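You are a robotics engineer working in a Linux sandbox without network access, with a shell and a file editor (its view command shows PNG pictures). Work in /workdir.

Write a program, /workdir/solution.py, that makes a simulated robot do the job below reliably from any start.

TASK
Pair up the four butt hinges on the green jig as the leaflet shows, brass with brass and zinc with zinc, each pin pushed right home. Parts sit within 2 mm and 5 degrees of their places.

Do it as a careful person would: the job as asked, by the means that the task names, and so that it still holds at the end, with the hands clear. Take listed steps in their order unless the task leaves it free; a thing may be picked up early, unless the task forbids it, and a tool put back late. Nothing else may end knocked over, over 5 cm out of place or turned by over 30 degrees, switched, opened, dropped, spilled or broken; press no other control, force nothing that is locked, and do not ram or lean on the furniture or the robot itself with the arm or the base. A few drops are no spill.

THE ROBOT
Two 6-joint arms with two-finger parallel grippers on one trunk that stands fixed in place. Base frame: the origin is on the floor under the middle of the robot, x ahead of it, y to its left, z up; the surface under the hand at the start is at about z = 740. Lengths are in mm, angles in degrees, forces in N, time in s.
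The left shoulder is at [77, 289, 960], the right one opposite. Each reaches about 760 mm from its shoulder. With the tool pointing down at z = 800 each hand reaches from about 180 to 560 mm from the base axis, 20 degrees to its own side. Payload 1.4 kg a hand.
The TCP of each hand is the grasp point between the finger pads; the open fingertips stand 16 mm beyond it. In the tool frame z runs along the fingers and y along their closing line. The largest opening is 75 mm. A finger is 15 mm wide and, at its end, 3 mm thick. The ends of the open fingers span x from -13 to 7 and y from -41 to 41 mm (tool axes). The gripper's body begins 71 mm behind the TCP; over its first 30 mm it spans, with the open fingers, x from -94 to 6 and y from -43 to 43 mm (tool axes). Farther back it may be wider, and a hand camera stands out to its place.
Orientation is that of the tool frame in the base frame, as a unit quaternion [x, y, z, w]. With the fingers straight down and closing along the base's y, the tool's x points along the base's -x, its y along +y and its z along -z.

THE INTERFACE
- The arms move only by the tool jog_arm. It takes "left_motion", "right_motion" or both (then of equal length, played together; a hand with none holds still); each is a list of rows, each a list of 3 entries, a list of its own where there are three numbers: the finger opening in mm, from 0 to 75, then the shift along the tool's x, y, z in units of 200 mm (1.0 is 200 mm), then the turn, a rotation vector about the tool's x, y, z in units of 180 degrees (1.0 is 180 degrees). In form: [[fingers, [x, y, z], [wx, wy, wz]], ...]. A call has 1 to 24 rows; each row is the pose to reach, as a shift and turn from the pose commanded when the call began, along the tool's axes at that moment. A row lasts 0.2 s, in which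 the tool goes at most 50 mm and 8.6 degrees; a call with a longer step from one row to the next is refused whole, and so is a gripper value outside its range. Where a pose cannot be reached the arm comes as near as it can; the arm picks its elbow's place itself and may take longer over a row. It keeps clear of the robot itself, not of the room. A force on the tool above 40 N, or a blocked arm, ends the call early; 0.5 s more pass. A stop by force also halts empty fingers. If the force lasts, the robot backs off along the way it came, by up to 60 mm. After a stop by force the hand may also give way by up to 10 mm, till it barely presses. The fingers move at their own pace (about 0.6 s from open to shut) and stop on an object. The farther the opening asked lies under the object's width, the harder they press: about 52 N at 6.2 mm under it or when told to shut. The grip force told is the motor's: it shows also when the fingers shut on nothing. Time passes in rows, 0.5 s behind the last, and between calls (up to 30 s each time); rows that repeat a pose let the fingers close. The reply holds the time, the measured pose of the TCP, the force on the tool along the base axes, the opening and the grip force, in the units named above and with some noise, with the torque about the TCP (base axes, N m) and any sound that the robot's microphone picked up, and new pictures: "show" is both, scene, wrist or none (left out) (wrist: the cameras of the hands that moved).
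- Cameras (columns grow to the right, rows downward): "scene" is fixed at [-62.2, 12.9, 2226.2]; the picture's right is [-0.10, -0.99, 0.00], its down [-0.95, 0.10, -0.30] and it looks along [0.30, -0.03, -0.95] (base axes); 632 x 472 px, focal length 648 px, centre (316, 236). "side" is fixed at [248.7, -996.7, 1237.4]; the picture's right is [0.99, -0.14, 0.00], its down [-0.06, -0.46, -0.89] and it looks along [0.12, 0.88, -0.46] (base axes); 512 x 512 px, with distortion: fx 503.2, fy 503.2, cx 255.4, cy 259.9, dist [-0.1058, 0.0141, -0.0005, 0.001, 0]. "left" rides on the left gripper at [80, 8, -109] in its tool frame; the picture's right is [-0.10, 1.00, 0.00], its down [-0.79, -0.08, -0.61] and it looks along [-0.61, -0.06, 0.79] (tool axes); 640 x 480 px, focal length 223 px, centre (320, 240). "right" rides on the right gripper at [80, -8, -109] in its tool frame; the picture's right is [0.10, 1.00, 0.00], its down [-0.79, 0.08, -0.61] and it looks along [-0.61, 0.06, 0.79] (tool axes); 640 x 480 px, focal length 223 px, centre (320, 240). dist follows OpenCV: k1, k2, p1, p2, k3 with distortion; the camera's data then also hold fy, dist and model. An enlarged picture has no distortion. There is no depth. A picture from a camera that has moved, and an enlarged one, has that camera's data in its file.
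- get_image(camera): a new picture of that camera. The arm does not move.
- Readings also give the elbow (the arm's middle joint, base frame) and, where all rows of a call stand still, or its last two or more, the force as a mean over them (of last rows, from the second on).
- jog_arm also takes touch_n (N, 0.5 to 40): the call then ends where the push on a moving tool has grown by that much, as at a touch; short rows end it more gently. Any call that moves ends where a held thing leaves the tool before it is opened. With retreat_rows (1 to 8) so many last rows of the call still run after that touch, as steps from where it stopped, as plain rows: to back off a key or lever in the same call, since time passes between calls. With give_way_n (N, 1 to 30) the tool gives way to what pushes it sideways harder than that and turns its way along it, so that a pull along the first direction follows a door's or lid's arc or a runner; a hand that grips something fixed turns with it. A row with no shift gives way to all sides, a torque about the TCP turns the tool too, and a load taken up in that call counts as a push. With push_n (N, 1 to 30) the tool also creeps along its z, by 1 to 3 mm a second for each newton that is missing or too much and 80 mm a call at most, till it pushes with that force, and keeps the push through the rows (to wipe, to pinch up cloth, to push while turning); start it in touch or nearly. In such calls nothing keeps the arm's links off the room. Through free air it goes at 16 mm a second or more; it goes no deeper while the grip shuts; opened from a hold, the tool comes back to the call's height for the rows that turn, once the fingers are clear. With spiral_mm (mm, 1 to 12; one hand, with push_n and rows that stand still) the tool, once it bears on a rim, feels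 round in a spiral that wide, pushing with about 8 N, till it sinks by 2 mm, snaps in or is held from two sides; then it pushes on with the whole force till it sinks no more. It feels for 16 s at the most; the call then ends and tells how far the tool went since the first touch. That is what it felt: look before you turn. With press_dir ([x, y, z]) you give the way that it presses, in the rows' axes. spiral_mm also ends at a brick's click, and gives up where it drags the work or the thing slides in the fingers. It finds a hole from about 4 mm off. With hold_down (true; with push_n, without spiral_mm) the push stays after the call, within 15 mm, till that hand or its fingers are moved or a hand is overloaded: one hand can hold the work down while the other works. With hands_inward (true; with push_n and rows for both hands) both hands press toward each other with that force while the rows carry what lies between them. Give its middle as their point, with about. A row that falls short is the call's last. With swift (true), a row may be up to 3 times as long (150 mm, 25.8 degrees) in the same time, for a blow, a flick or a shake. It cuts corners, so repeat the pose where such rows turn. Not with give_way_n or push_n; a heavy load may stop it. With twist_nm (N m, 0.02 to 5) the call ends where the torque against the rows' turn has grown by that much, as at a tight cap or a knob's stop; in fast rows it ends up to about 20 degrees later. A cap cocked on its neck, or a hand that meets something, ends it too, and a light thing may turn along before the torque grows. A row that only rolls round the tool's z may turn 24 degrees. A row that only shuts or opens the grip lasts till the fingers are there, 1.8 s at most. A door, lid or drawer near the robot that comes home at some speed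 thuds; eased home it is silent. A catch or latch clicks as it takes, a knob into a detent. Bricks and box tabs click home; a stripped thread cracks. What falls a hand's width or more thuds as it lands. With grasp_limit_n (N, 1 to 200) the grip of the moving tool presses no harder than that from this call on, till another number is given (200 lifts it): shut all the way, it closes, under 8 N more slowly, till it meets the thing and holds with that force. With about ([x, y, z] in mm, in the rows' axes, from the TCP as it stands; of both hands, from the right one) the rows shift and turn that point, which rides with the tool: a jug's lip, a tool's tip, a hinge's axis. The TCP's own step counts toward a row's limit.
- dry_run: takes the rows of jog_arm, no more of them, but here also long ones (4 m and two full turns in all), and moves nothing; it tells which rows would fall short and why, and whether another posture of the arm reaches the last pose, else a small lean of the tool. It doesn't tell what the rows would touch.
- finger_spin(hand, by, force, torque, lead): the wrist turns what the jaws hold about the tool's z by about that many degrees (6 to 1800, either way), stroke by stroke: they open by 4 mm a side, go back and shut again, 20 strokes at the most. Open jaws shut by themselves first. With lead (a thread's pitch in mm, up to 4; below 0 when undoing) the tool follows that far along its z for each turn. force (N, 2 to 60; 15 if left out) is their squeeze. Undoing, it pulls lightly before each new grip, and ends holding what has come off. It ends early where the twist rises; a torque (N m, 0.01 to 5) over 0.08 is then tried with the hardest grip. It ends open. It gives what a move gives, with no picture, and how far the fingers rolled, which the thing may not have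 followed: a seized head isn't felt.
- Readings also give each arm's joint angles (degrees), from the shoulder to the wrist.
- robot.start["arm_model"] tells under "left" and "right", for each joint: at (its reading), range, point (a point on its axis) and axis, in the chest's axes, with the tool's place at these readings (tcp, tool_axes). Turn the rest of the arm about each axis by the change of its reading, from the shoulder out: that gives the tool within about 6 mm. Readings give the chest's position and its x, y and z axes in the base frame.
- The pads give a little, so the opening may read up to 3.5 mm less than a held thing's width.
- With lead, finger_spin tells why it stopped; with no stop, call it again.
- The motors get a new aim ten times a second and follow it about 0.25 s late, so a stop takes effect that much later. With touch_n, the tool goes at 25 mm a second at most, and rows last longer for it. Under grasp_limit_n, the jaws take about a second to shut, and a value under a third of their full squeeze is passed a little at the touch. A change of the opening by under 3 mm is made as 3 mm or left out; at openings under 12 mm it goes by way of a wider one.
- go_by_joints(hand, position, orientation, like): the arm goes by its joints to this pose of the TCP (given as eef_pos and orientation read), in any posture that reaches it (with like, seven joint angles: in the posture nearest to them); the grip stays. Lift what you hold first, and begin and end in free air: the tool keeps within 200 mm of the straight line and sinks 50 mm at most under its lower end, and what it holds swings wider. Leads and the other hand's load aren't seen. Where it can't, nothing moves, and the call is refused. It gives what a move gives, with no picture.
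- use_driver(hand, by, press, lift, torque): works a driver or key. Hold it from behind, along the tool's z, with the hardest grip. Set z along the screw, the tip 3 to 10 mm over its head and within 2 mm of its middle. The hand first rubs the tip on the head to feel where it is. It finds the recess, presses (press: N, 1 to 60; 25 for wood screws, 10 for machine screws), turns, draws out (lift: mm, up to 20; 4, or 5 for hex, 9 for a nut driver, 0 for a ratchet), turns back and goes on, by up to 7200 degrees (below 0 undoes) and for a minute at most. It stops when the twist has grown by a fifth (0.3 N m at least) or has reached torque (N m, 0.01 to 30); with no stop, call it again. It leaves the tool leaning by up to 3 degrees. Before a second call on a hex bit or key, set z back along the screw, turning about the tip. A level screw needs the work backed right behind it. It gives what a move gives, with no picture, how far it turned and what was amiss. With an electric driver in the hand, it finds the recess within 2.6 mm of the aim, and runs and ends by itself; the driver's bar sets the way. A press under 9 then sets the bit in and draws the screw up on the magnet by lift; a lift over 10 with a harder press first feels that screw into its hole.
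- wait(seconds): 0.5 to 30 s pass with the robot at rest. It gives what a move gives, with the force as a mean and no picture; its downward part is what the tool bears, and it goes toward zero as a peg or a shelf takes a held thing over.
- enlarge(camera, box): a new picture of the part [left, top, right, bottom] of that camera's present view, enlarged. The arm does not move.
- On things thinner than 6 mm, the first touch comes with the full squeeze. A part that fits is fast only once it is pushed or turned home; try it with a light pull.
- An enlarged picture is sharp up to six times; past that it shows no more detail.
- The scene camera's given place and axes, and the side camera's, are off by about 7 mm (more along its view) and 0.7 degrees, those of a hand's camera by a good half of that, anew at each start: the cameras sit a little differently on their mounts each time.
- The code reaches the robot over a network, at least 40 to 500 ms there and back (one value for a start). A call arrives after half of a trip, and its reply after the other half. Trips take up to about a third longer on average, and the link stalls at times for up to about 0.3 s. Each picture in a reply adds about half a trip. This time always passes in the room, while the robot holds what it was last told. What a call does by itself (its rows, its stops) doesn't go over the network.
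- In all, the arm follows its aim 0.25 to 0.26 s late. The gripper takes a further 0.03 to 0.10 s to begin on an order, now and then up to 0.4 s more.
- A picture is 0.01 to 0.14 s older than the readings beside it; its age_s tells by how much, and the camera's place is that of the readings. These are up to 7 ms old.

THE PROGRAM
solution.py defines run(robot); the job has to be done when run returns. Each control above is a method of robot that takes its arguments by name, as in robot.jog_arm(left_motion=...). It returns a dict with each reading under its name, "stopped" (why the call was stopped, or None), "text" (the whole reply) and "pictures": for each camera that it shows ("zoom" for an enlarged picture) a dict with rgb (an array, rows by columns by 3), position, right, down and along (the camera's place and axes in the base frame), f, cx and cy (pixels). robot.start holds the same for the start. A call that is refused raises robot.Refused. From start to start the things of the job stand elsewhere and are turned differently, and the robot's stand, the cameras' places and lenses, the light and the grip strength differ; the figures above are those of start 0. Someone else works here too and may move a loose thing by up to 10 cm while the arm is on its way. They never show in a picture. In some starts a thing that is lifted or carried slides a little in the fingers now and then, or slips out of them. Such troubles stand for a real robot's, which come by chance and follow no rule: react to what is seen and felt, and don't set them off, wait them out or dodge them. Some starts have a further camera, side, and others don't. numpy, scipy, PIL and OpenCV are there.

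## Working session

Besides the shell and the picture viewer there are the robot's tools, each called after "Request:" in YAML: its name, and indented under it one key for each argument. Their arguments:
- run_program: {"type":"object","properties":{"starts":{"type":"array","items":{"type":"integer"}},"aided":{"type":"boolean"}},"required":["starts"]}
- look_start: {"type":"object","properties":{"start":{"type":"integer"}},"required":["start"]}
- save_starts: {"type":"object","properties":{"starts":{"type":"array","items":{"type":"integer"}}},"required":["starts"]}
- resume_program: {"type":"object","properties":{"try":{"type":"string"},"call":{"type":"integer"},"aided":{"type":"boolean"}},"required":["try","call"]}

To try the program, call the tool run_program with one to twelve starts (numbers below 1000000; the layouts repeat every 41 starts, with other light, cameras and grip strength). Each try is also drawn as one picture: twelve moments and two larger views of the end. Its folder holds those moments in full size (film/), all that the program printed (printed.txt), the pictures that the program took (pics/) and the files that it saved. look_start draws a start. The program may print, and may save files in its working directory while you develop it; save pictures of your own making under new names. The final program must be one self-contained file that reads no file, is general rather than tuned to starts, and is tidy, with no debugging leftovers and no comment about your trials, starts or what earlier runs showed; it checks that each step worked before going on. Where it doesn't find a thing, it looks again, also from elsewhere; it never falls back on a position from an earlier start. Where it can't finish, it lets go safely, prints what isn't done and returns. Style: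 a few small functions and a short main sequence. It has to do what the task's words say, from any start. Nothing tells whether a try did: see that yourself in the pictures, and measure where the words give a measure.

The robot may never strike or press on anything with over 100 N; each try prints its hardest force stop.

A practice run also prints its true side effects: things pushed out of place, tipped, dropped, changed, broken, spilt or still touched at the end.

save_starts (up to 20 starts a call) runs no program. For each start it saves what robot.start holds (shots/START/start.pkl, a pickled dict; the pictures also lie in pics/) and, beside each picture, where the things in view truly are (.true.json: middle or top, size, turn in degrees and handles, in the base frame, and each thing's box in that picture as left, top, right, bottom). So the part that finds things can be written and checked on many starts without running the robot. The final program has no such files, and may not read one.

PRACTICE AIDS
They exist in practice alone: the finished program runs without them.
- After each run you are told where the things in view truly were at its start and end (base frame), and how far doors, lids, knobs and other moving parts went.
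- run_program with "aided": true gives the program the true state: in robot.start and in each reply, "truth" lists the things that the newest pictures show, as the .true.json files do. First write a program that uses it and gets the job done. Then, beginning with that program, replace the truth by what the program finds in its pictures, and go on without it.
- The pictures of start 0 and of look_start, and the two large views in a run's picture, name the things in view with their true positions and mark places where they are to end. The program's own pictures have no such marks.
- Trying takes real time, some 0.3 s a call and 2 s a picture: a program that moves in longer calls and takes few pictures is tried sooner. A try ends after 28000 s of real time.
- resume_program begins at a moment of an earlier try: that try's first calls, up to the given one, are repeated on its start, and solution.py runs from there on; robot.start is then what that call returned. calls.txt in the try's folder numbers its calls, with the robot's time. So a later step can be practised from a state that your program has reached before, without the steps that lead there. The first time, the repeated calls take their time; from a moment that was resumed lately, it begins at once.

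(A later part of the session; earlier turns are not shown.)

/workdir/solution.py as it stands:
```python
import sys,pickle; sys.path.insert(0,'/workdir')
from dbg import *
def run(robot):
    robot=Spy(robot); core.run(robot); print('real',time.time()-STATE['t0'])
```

```bash
cd /workdir && ls -la && wc -l final_solution.py solution.py && cmp final_solution.py keep/solution_030.py
```

```text
total 4876
drwxr-xr-x   9 agent agent    4096 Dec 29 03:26 .
drwxr-xr-x  22 root  root     4096 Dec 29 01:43 ..
drwxr-xr-x   2 agent agent    4096 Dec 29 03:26 __pycache__
-rw-r--r--   1 agent agent     831 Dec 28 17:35 an.py
-rw-r--r--   1 agent agent      38 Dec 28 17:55 build.sh
-rw-r--r--   1 agent agent    1219 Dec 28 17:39 c1.py
-rw-r--r--   1 agent agent    2689 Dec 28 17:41 c2.py
-rw-r--r--   1 agent agent    1135 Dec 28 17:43 c3.py
-rw-r--r--   1 agent agent    1709 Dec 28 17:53 c4.py
-rw-r--r--   1 agent agent    2957 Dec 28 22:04 calib_cases.pkl
-rw-r--r--   1 agent agent     364 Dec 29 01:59 check.py
-rw-r--r--   1 agent agent   56224 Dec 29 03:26 core.py
-rw-r--r--   1 agent agent    4215 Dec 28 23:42 dbg.py
-rw-r--r--   1 agent agent    1313 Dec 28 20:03 desc.py
-rw-r--r--   1 agent agent    3280 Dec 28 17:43 dev.py
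-rw-r--r--   1 agent agent     199 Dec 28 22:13 ed.py
-rw-r--r--   1 agent agent     221 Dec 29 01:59 final.py
-rw-r--r--   1 agent agent   54736 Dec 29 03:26 final_solution.py
-rw-r--r--   1 agent agent    5805 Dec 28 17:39 fitcal.py
drwxr-xr-x   4 agent agent    4096 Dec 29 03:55 keep
-rw-r--r--   1 agent agent    1873 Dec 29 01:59 lint.py
-rw-r--r--   1 agent agent 1677021 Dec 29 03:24 m.png
-rw-r--r--   1 agent agent 2926421 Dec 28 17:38 m2.png
-rw-r--r--   1 agent agent     737 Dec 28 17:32 mont.py
-rw-r--r--   1 agent agent     120 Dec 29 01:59 part.sh
drwxr-xr-x   2 agent agent    4096 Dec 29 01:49 parts
drwxr-xr-x   2 agent agent    4096 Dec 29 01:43 pics
drwxr-xr-x 100 agent agent    4096 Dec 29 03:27 runs
-rw-r--r--   1 agent agent     596 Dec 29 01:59 seq.py
drwxr-xr-x  22 agent agent    4096 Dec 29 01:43 shots
-rw-r--r--   1 agent agent     741 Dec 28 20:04 slides.py
-rw-r--r--   1 agent agent     160 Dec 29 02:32 solution.py
drwxr-xr-x   3 agent agent    4096 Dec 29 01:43 start0
-rw-r--r--   1 agent agent     160 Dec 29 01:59 stub.py
-rw-r--r--   1 agent agent    1090 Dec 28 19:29 summ.py
-rw-r--r--   1 agent agent     235 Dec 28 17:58 t1.py
-rw-r--r--   1 agent agent    1649 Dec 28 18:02 t2.py
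-rw-r--r--   1 agent agent     617 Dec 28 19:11 t3.py
-rw-r--r--   1 agent agent    1571 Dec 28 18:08 t4.py
-rw-r--r--   1 agent agent     207 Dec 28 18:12 v.sh
-rw-r--r--   1 agent agent     733 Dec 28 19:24 z.py
-rw-r--r--   1 agent agent    1344 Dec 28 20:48 z10.py
-rw-r--r--   1 agent agent    1211 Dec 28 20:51 z11.py
-rw-r--r--   1 agent agent    1057 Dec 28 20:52 z12.py
-rw-r--r--   1 agent agent     996 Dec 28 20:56 z13.py
-rw-r--r--   1 agent agent    1258 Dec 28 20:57 z14.py
-rw-r--r--   1 agent agent     637 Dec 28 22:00 z15.py
-rw-r--r--   1 agent agent     928 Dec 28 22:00 z16.py
-rw-r--r--   1 agent agent    1199 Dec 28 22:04 z17.py
-rw-r--r--   1 agent agent     714 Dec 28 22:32 z18.py
-rw-r--r--   1 agent agent    1409 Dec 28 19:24 z2.py
-rw-r--r--   1 agent agent     671 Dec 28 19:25 z3.py
-rw-r--r--   1 agent agent     887 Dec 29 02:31 z30.py
-rw-r--r--   1 agent agent     596 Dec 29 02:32 z31.py
-rw-r--r--   1 agent agent     629 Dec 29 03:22 z32.py
-rw-r--r--   1 agent agent    1065 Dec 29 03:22 z33.py
-rw-r--r--   1 agent agent    1277 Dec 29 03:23 z34.py
-rw-r--r--   1 agent agent     661 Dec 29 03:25 z35.py
-rw-r--r--   1 agent agent     919 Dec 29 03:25 z36.py
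-rw-r--r--   1 agent agent     845 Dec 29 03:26 z37.py
-rw-r--r--   1 agent agent    1295 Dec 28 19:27 z4.py
-rw-r--r--   1 agent agent     376 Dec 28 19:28 z5.py
-rw-r--r--   1 agent agent    1050 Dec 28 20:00 z6.py
-rw-r--r--   1 agent agent    1630 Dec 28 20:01 z7.py
-rw-r--r--   1 agent agent     451 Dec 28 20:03 z8.py
-rw-r--r--   1 agent agent     649 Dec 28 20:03 z9.py
 1107 final_solution.py
    4 solution.py
 1111 total
```

```bash
cd /workdir && sed -n 1,420p final_solution.py
```

```text
"""Pair four butt hinges on the jig: two-knuckle leaves, one-knuckle leaves, then pins.

The parts are found in the scene camera's picture. Near them, models of their edges are fitted to
the hand camera's pictures, and the hand is steered by what it sees, not by the arm's readings.

Lengths are in mm, angles in degrees, and a pose is a 4x4 matrix. A leaf's frame, like the jig's,
has x along the hinge's axis (away from the robot) and its origin under the middle of that axis.
A pin's frame has x toward its tip and its origin on the axis, at the head's shoulder.
"""
from collections import namedtuple
from contextlib import suppress
from copy import copy
from itertools import product

import cv2
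import numpy as np
from numpy.linalg import inv, norm
from scipy.spatial import ConvexHull
from scipy.spatial.transform import Rotation

TABLE = 740.0            # height of the bench
JIG_HEIGHT = 30.0
STATION_PITCH = 106.4
PEG_HEIGHT = 5.6
HALF_LENGTH = 38.0       # of a leaf
PLATE = 2.8              # thickness of a leaf
KNUCKLE = 7.2            # radius of a knuckle, and height of the hinge's axis
PIN_LENGTH = 75.0        # from the shoulder to the tip
PIN_HEAD = 15.6
REST_HEIGHT = 26.0       # of a pin's axis on its rest
FINGERTIP = 16.0         # how far the fingers stand beyond the TCP
HOLES = {"two": [(26, 36.1), (-26, 36.1), (0, 25.1)], "one": [(26, -25.1), (-26, -25.1), (0, -36.1)]}
KNUCKLES = {"two": [(13.0, 38.0), (-38.0, -13.0)], "one": [(-12.5, 12.5)]}


class Trouble(Exception):
    """A step did not work."""


class Missing(Trouble):
    """A part is not where it seemed to be."""


FAULTS = (Trouble, ValueError, cv2.error)      # what a new try may cure, also a fit that breaks down


# ---------------------------------------------------------------- poses

def frame(x=0.0, y=0.0, z=0.0, yaw=0.0, pitch=0.0, roll=0.0):
    return rigid(Rotation.from_euler("ZYX", [yaw, pitch, roll], degrees=True).as_matrix(), (x, y, z))


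def rigid(rotation, position):
    pose = np.eye(4)
    pose[:3, :3], pose[:3, 3] = rotation, position
    return pose


def spin(vector):
    """The rotation matrix of a rotation vector in radians."""
    return Rotation.from_rotvec(vector).as_matrix()


def turn_of(pose):
    return Rotation.from_matrix(pose[..., :3, :3]).as_rotvec(degrees=True)


def yaw_of(pose):
    return np.degrees(np.arctan2(pose[1, 0], pose[0, 0]))


def apply(pose, points):
    return np.asarray(points, float) @ pose[:3, :3].T + pose[:3, 3]


def offset(a, b):
    """How far one pose lies from another: mm along, and degrees about, its axes."""
    return np.abs(np.r_[(inv(a) @ b)[:3, 3], turn_of(inv(a) @ b)])


def apart(a, b):
    """The distance between two poses, seen from above."""
    return norm(a[:2, 3] - b[:2, 3])


# ---------------------------------------------------------------- shapes

def line(a, b, step=2.0, face=(0, 0, 0)):
    """Edge samples: rows of point, tangent and the normal of a face that has to be in view."""
    a, b = np.array(a, float), np.array(b, float)
    count = max(2, int(norm(b - a) / step))
    points = a + (np.arange(count)[:, None] + 0.5) / count * (b - a)
    return np.hstack([points, np.tile(np.r_[(b - a) / norm(b - a), face], (count, 1))])


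def loop(corners, face=(0, 0, 0)):
    return np.vstack([line(a, b, 3.0, face) for a, b in zip(corners, np.roll(corners, 1, 0))])


def ring(centre, radius, axis, count, face=(0, 0)):
    """Edge samples of a circle about a frame's axis; face has an axial and a radial part."""
    along, u, v = np.roll(np.eye(3), -axis, 0)
    angle = np.arange(count)[:, None] * 2 * np.pi / count
    out = np.cos(angle) * u + np.sin(angle) * v
    return np.hstack([centre + radius * out, np.cross(along, out), face[0] * along + face[1] * out])


def hull(points):
    """A convex solid, as its planes."""
    return np.unique(ConvexHull(points).equations.round(4), axis=0)


def block(*spans):
    return hull(list(product(*spans)))


def barrel(x0, x1, z, radius):
    return hull(np.vstack([ring((x, 0, z), radius, 0, 16)[:, :3] for x in (x0, x1)]))


class Shape:
    """Sharp edges, cylinders (whose outline depends on the view) and solids that hide them."""

    def __init__(self, edges=(), rods=(), solids=()):
        self.edges, self.rods, self.solids = np.vstack([np.zeros((0, 9)), *edges]), list(rods), list(solids)

    def __add__(self, other):
        return Shape([self.edges, other.edges], self.rods + other.rods, self.solids + other.solids)

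    def at(self, pose):
        edges = (self.edges.reshape(-1, 3) @ pose[:3, :3].T).reshape(-1, 9)
        edges[:, :3] += pose[:3, 3]
        rods = [(apply(pose, a), apply(pose, b), radius) for a, b, radius in self.rods]
        return Shape([edges], rods, [planes @ inv(pose) for planes in self.solids])

    def contains(self, points, margin=0.0):
        inside = [(points @ p[:, :3].T + p[:, 3] < margin).all(-1) for p in self.solids]
        return np.any([np.zeros(points.shape[:-1], bool)] + inside, 0)

    def hides(self, points, eye, margin):
        hidden = np.zeros(len(points), bool)
        for planes in self.solids:
            near, far = (p @ planes[:, :3].T + planes[:, 3] - margin for p in (eye, points))
            cut = near / np.where(near == far, 1e-9, near - far)
            enter = np.where(near > 0, np.where(far < 0, cut, 2), 0).max(1)
            hidden |= enter < np.where((near <= 0) & (far > 0), cut, 1).min(1)
        return hidden

    def outline(self, eye):
        """The edge samples that can be seen from the eye."""
        edges = [self.edges]
        for a, b, radius in self.rods:
            along = np.subtract(b, a) / norm(np.subtract(b, a))
            toward = eye - a - along * (along @ (eye - a))
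            cos = min(radius / norm(toward), 1.0)
            for sin in (np.sqrt(1 - cos ** 2), -np.sqrt(1 - cos ** 2)):
                side = radius / norm(toward) * (cos * toward + sin * np.cross(along, toward))
                edges.append(line(a + side, b + side))
        edges = np.vstack(edges)
        edges = edges[((eye - edges[:, :3]) * edges[:, 6:]).sum(1) >= 0]
        return edges[~self.hides(edges[:, :3], eye, -0.3)]


def leaf_shape(kind):
    side = 1 if kind == "two" else -1
    inner, outer, top, end = 8.5 * side, 46.1 * side, PLATE - 0.6, HALF_LENGTH
    edges = [line((1 - end, outer, top), (end - 1, outer, top))]
    edges += [line((x, inner + side, top), (x, outer - side, top)) for x in (-end, end)]
    for x0, x1 in KNUCKLES["one" if kind == "two" else "two"]:
        edges.append(line((x0 + 1, inner, top), (x1 - 1, inner, top)))
    for x, y in HOLES[kind]:
        edges += [ring((x, y, PLATE), 4.0, 2, 20), ring((x, y, PLATE - 1.45), 2.7, 2, 16, (0.7, -0.72))]
    rods, solids = [], [block((-end, end), (inner, outer), (0, PLATE - 1.3))]
    for x0, x1 in KNUCKLES[kind]:
        rods.append(((x0 + 1, 0, KNUCKLE), (x1 - 1, 0, KNUCKLE), KNUCKLE + 0.1))
        solids.append(barrel(x0 + 0.7, x1 - 0.7, KNUCKLE, KNUCKLE))
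        for x, out in ((x0, -1), (x1, 1)):
            edges += [ring((x - 0.7 * out, 0, KNUCKLE), KNUCKLE + 0.1, 0, 24, (0, 1)),
                      ring((x, 0, KNUCKLE), KNUCKLE - 0.6, 0, 24, (out, 0)),
                      ring((x - 0.9 * out, 0, KNUCKLE), 4.3, 0, 24, (out, -0.5))]
    return Shape(edges, rods, solids)


def pin_shape():
    edges = [ring((-PIN_HEAD, 0, 0), 4.0, 0, 20), ring((-12.5, 0, 0), 7.0, 0, 32), ring((0, 0, 0), 7.0, 0, 32),
             ring((70, 0, 0), 4.0, 0, 32, (-0.36, -0.93)), ring((PIN_LENGTH - 0.4, 0, 0), 2.3, 0, 24, (0.36, 0.93))]
    rods = [((-12.5, 0, 0), (0, 0, 0), 7.0), ((1, 0, 0), (70, 0, 0), 4.0)]
    return Shape(edges, rods, [barrel(-PIN_HEAD, 0, 0, 4), barrel(-12.5, 0, 0, 7), barrel(0, 70, 0, 4)])


def station(number):
    """A hinge's place in the jig's frame, counted from the left."""
    return frame(y=(1.5 - number) * STATION_PITCH)


def jig_shape():
    front, fence, back, top, end = -38.0, 42.4, 53.9, 13.2, 212.7
    edges = [line((x, -end, z), (x, end, z), 4) for x, z in ((front, 0), (fence, top), (back, top))]
    for y in (-end, end):
        edges += [line((front, y, 0), (fence, y, 0)), line((fence, y, top), (back, y, top))]
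    rods = []
    for middle in (station(number)[1, 3] for number in range(4)):
        label = [(front, middle + y, z) for y, z in ((-30.4, -4), (30.4, -4), (30.4, -22), (-30.4, -22))]
        edges.append(loop(label, (-1, 0, 0)))
        for x, y in np.add(HOLES["two"][:2] + HOLES["one"][:2], (0, middle)):
            edges += [ring((x, y, 3.9), 2.6, 2, 20, (0.7, 0.7)), ring((x, y, PEG_HEIGHT), 1.07, 2, 8),
                      ring((x, y, 0), 2.6, 2, 16, (0, 1))]
            rods.append(((x, y, 0), (x, y, 3.9), 2.6))
    solids = [block((front, back), (-end, end), (-JIG_HEIGHT, 0)), block((fence, back), (-end, end), (0, top))]
    return Shape(edges, rods, solids)


def rest_shape():
    """The wooden rest with two pins on it; its origin is on the bench."""
    edges, solids = [], []
    for x0, x1, top in ((-40, 40, 6), (-23, -13, REST_HEIGHT), (19, 29, REST_HEIGHT)):
        edges.append(loop([(x0, -50, top), (x1, -50, top), (x1, 50, top), (x0, 50, top)]))
        solids.append(block((x0, x1), (-50, 50), (0, top)))
    return sum((pin_shape().at(frame(-35.2, y, REST_HEIGHT)) for y in (25, -25)), Shape(edges, (), solids))


def finger_shape(gap):
    """Both fingers and the gripper's body, in the tool's frame."""
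    edges, solids = [], [block((-94, 6), (-30, 30), (-110, -61))]
    for side in (1, -1):
        def at(x, thickness, z):
            return x, side * (gap / 2 + thickness), z
        edges += [line(at(6, 2.8, 15), at(6, 7.4, -10.9), 1.5), line(at(6, 7.4, -10.9), at(6, 12.1, -22), 1.5),
                  line(at(6, 0.4, 16), at(6, 1.6, 16), 0.3), line(at(4, 0, 16), at(-4, 0, 16), 1),
                  line(at(-9.2, 0, 14), at(-27.3, 0.7, -8), 1.5)]
        neck = [at(-27, 0.7, -9), at(6, 1, -11), at(6, 7.4, -11)]
        solids += [hull(neck + [at(6, 3.5, -68), at(-75, 3, -68), at(-75, 3, -60), at(6, 25, -68), at(6, 25, -52)]),
                   hull(neck + [at(x, thickness, 16) for x in (6, -7) for thickness in (0, 2.7)])]
    return Shape(edges, (), solids)


SHAPES = {"two": leaf_shape("two"), "one": leaf_shape("one"), "pin": pin_shape(), "rest": rest_shape()}
PIN = SHAPES["pin"]
PIN_END = Shape([PIN.edges[PIN.edges[:, 0] < 10]], PIN.rods[:1], PIN.solids)
PIN_IN_BORE = Shape([PIN.edges[PIN.edges[:, 0] < -10]], PIN.rods, PIN.solids)
JIG = jig_shape()
NOTHING = Shape()


# ---------------------------------------------------------------- seeing

LOOSE = (10, 10, 10, 5, 5, 5)        # how far a fit may stray from its guess: mm along, degrees about x, y, z
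LEVEL = (10, 10, 20, 0.1, 0.1, 5)
FLAT = (10, 10, 0.1, 0.1, 0.1, 5)
TILTED = (10, 10, 0.1, 10, 10, 5)
SHIFTED = (10, 10, 10, 0.3, 0.3, 0.3)
FIXED = (0.3, 0.3, 0.3, 0.1, 0.1, 0.1)
AXIAL = (10, 1, 1, 0.1, 1, 1)
NEAR = (4, 3, 2, 1.5, 1, 0.8, 0.8)   # how far off, in mm, a fit seeks its edges, round by round
WIDE = (9, 9, 7, 7, 5, 5) + NEAR


def camera_pose(picture):
    axes = np.array([picture["right"], picture["down"], picture["along"]]).T
    return rigid(Rotation.from_matrix(axes).as_matrix(), picture["position"])


def lens_of(picture):
    f = picture["f"]
    return np.array([[f, 0, picture["cx"] - 0.5], [0, f, picture["cy"] - 0.5], [0, 0, 1]])


def project(lens, points):
    return points[:, :2] / np.maximum(points[:, 2:], 1) * lens[0, 0] + lens[:2, 2]


def slopes(image):
    return cv2.Sobel(image, -1, 1, 0) / 8, cv2.Sobel(image, -1, 0, 1) / 8


class View:
    """A picture, with the pose of its camera and what is known to stand in the way."""

    def __init__(self, picture, pose, screen=NOTHING):
        self.rgb, self.lens, self.pose, self.screen = picture["rgb"], lens_of(picture), pose, screen
        self.image = cv2.GaussianBlur(16 * np.sqrt(self.rgb.astype(np.float32) + 10), (0, 0), 0.9)
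        self.slopes, self.heeded = slopes(self.image), np.ones(self.rgb.shape[:2], np.float32)

    def since(self, before):
        """This view, blind to all that has stayed the same since an earlier one of the same place."""
        view, change = copy(self), norm(cv2.GaussianBlur(self.image - before.image, (0, 0), 1), axis=2)
        view.heeded = cv2.dilate(np.float32(change > 10), np.ones((5, 5)))
        view.slopes = [slope * view.heeded[..., None] for slope in self.slopes]
        return view

    def pixels(self, pose, points):
        return project(self.lens, apply(inv(self.pose) @ pose, points))

    def visible(self, shape, pose, screen):
        """The shape's edge samples that this picture should show."""
        edges = shape.outline((inv(pose) @ self.pose)[:3, 3])
        pixels = self.pixels(pose, edges[:, :3])
        edges = edges[((pixels > 2) & (pixels < np.array(self.rgb.shape[1::-1]) - 3)).all(1)]
        return edges[~(self.screen + screen).hides(apply(pose, edges[:, :3]), self.pose[:3, 3], 0.8)]

    def nearest_edges(self, pose, edges, reach):
        """For each sample: the picture's edge within reach (pixels), its normal and its weight."""
        pixels = self.pixels(pose, edges[:, :3])
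        along = self.pixels(pose, edges[:, :3] + 0.1 * edges[:, 3:6]) - pixels
        along /= norm(along, axis=1, keepdims=True) + 1e-9
        normal = along[:, ::-1] * (-1, 1)
        steps = np.arange(-reach, reach + 0.01, 0.5)
        grid = (pixels[:, None] + steps[:, None] * normal[:, None]).astype(np.float32)
        slope = np.stack([cv2.remap(s, grid, None, cv2.INTER_CUBIC) for s in self.slopes], -1)
        across, lengthwise = (norm(np.einsum("nsck,nk->nsc", slope, d), axis=2) for d in (normal, along))
        before, here, after = across[:, :-2], across[:, 1:-1], across[:, 2:]
        peak = (here >= before) & (here > after) & (here > 2 * lengthwise[:, 1:-1]) & (here > 1.5)
        strength = peak * here / (here + 5)
        best = np.arange(len(edges)), (strength * np.exp(-2 * (steps[1:-1] / reach) ** 2)).argmax(1)
        fine = 0.25 * (before - after)[best] / np.minimum((before - 2 * here + after)[best], -1e-6)
        shift = steps[1:-1][best[1]] + np.clip(fine, -0.5, 0.5)
        return pixels + shift[:, None] * normal, normal, strength[best]

    def fit(self, shape, guess, stray=LOOSE, screen=NOTHING, reaches=NEAR):
        """The pose that lays the shape on the picture's edges, and the share of its edges found."""
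        pose, stiffness = guess, np.r_[np.ones(3), np.full(3, 57.3)] / stray
        for reach in reaches:
            edges = self.visible(shape, pose, screen)
            if len(edges) < 20:
                return guess, 0.0
            points = edges[:, :3]
            scale = self.lens[0, 0] / np.median(apply(inv(self.pose) @ pose, points)[:, 2])
            reach = max(reach * scale, 2.5)
            found, normal, strength = self.nearest_edges(pose, edges, reach)
            for _ in range(4):
                seen = inv(self.pose) @ pose
                near = apply(seen, points)
                miss = ((project(self.lens, near) - found) * normal).sum(1)
                pull = np.c_[normal, -(normal * near[:, :2]).sum(1) / near[:, 2]]
                pull = (pull * self.lens[0, 0] / near[:, 2:]) @ seen[:3, :3]
                slope = np.c_[pull, np.cross(points, pull)]
                weighted = slope.T * strength / ((reach / 4) ** 2 + miss ** 2) / 4
                moved = inv(guess) @ pose
                drift = np.r_[moved[:3, 3], np.radians(turn_of(moved))]
                step = -np.linalg.solve(weighted @ slope + np.diag(stiffness ** 2),
                                        weighted @ miss + stiffness ** 2 * drift)
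                pose = pose @ rigid(spin(step[3:]), step[:3])
        return pose, float(np.mean((strength > 0) * np.exp(-(miss / 1.2) ** 2)))

    def best(self, shape, starts, stray=LOOSE, screen=NOTHING, reaches=NEAR):
        return max((self.fit(shape, start, stray, screen, reaches) for start in starts), key=lambda fit: fit[1])

    def directions(self, plane, half, cell):
        """The picture's edge directions (as doubled angles) on a square of a frame's x-y plane."""
        to_plane = np.array([[cell / 2, 0, -half], [0, cell / 2, -half], [0, 0, 0], [0, 0, 1]])
        size = 2 * int(2 * half / cell) + 1
        warp, flags = self.lens @ (inv(self.pose) @ plane)[:3] @ to_plane, cv2.INTER_LINEAR | cv2.WARP_INVERSE_MAP
        flat = cv2.pyrDown(cv2.warpPerspective(np.dstack([self.image, self.heeded]), warp, (size, size),
                                               flags=flags, borderMode=cv2.BORDER_REPLICATE))
        dx, dy = (slope[..., :3] * flat[..., 3:] for slope in slopes(flat))
        field = np.dstack([(dx * dx - dy * dy).sum(2), (2 * dx * dy).sum(2)])
        return cv2.GaussianBlur(field / ((dx * dx + dy * dy).sum(2)[..., None] + 16), (0, 0), 0.8)

    def search(self, shape, guess, span, yaws, count, screen=NOTHING, cell=1.0):
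        """The likeliest poses of a shape, shifted by up to span and turned in its own x-y plane."""
        eye = (inv(guess) @ self.pose)[:3, 3]
        shadows = []
        for yaw in yaws:
            turned = shape.at(frame(yaw=yaw))
            edges = turned.outline(eye) if span > 60 else self.visible(turned, guess, screen)
            ends = np.stack([edges[:, :3], edges[:, :3] + 0.1 * edges[:, 3:6]])
            ends = (eye + (ends - eye) * eye[2] / (eye[2] - ends[..., 2:]))[..., :2]
            ends = ends[:, norm(ends[0], axis=1) < 260]         # a grazing view casts endless shadows
            shadows.append((ends[0] / cell, 2 * np.arctan2(*(ends[1] - ends[0]).T[::-1]) + np.pi))
        size = int(max(np.abs(points).max(initial=0) for points, _ in shadows)) + 2
        shifts = int(span / cell)
        field = self.directions(guess, (shifts + size) * cell, cell)
        scores = []
        for points, angle in shadows:
            template = np.zeros((2 * size + 1, 2 * size + 1, 2), np.float32)
            np.add.at(template, tuple(np.rint(points + size).astype(int).T[::-1]), np.c_[np.cos(angle), np.sin(angle)])
            scores.append(cv2.matchTemplate(field, template, cv2.TM_CCORR) / max(len(points), 20))
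        best, which, poses = np.max(scores, 0), np.argmax(scores, 0), []
        for _ in range(count):
            row, column = np.unravel_index(best.argmax(), best.shape)
            poses.append(guess @ frame((column - shifts) * cell, (row - shifts) * cell, yaw=yaws[which[row, column]]))
            cv2.circle(best, (int(column), int(row)), int(max(3, span / 30) / cell), -1, -1)
        return poses

    def find(self, shape, guess, span=0, yaws=(0,), stray=LOOSE, screen=NOTHING):
        """The best fit near a guess, and its score."""
        pose, score = self.fit(shape, guess, stray, screen)
        if score > 0.64 and shape is not PIN:
            return pose, score
        if span:
            pose, _ = self.best(shape, [pose] + self.search(shape, guess, span, yaws, 3, screen), stray, screen)
        sight = (inv(pose) @ self.pose)[:3, 3]
        nudges = [(0, 0, 0), (3, 0, 0), (-3, 0, 0), (0, 3, 0), (0, -3, 0)]
        nudges += [depth * sight / norm(sight) for depth in (-6, 6) if stray[2] > 1]
        nudges += [(0, 0, 0, 0, pitch) for pitch in (-7, -3.5, 3.5, 7) if stray[2] > 1 and shape is PIN]
        return self.best(shape, [pose @ frame(*nudge) for nudge in nudges], stray, screen)

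    def recognise(self, kind, guess, span=0, yaws=(0,), stray=LOOSE):
        """Find a loose part; a pin is told from other straight things by its head."""
        pose, score = self.find(SHAPES[kind], guess, span, yaws, stray)
        if kind == "pin":
            score = min(score, self.fit(PIN_END, pose, FIXED, reaches=(0.8,))[1] + 0.15)
        return pose, score

    def metal(self, shape, pose):
        """Tell brass from zinc by the colour of a part's round faces, where they do not glare."""
        skin = np.vstack([ring(middle, radius, 0, 16, (0, 1))
                          for a, b, radius in shape.rods for middle in np.linspace(a, b, 8)[1:-1]])
        sight = (inv(pose) @ self.pose)[:3, 3] - skin[:, :3]
        spots = self.pixels(pose, skin[(sight * skin[:, 6:]).sum(1) > 0.7 * norm(sight, axis=1), :3])
        red, _, blue = cv2.remap(self.rgb, spots.astype(np.float32)[None], None, cv2.INTER_LINEAR)[0].T + 1.0
        return "brass" if np.median(((red - blue) / (red + blue))[red <= np.median(red)]) > 0.17 else "zinc"


def enlarged(robot, camera, pose, points):
    """An enlarged picture round some points, from a camera that stands at this pose."""
    whole = robot.start["pictures"][camera]
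    size = np.array(whole["rgb"].shape[1::-1], float)
    pixels = np.clip(project(lens_of(whole), apply(inv(pose), points)), 0, size)
    half = size / 2 * np.clip((np.ptp(pixels, axis=0) / size).max(), 1 / 6, 0.99)
```

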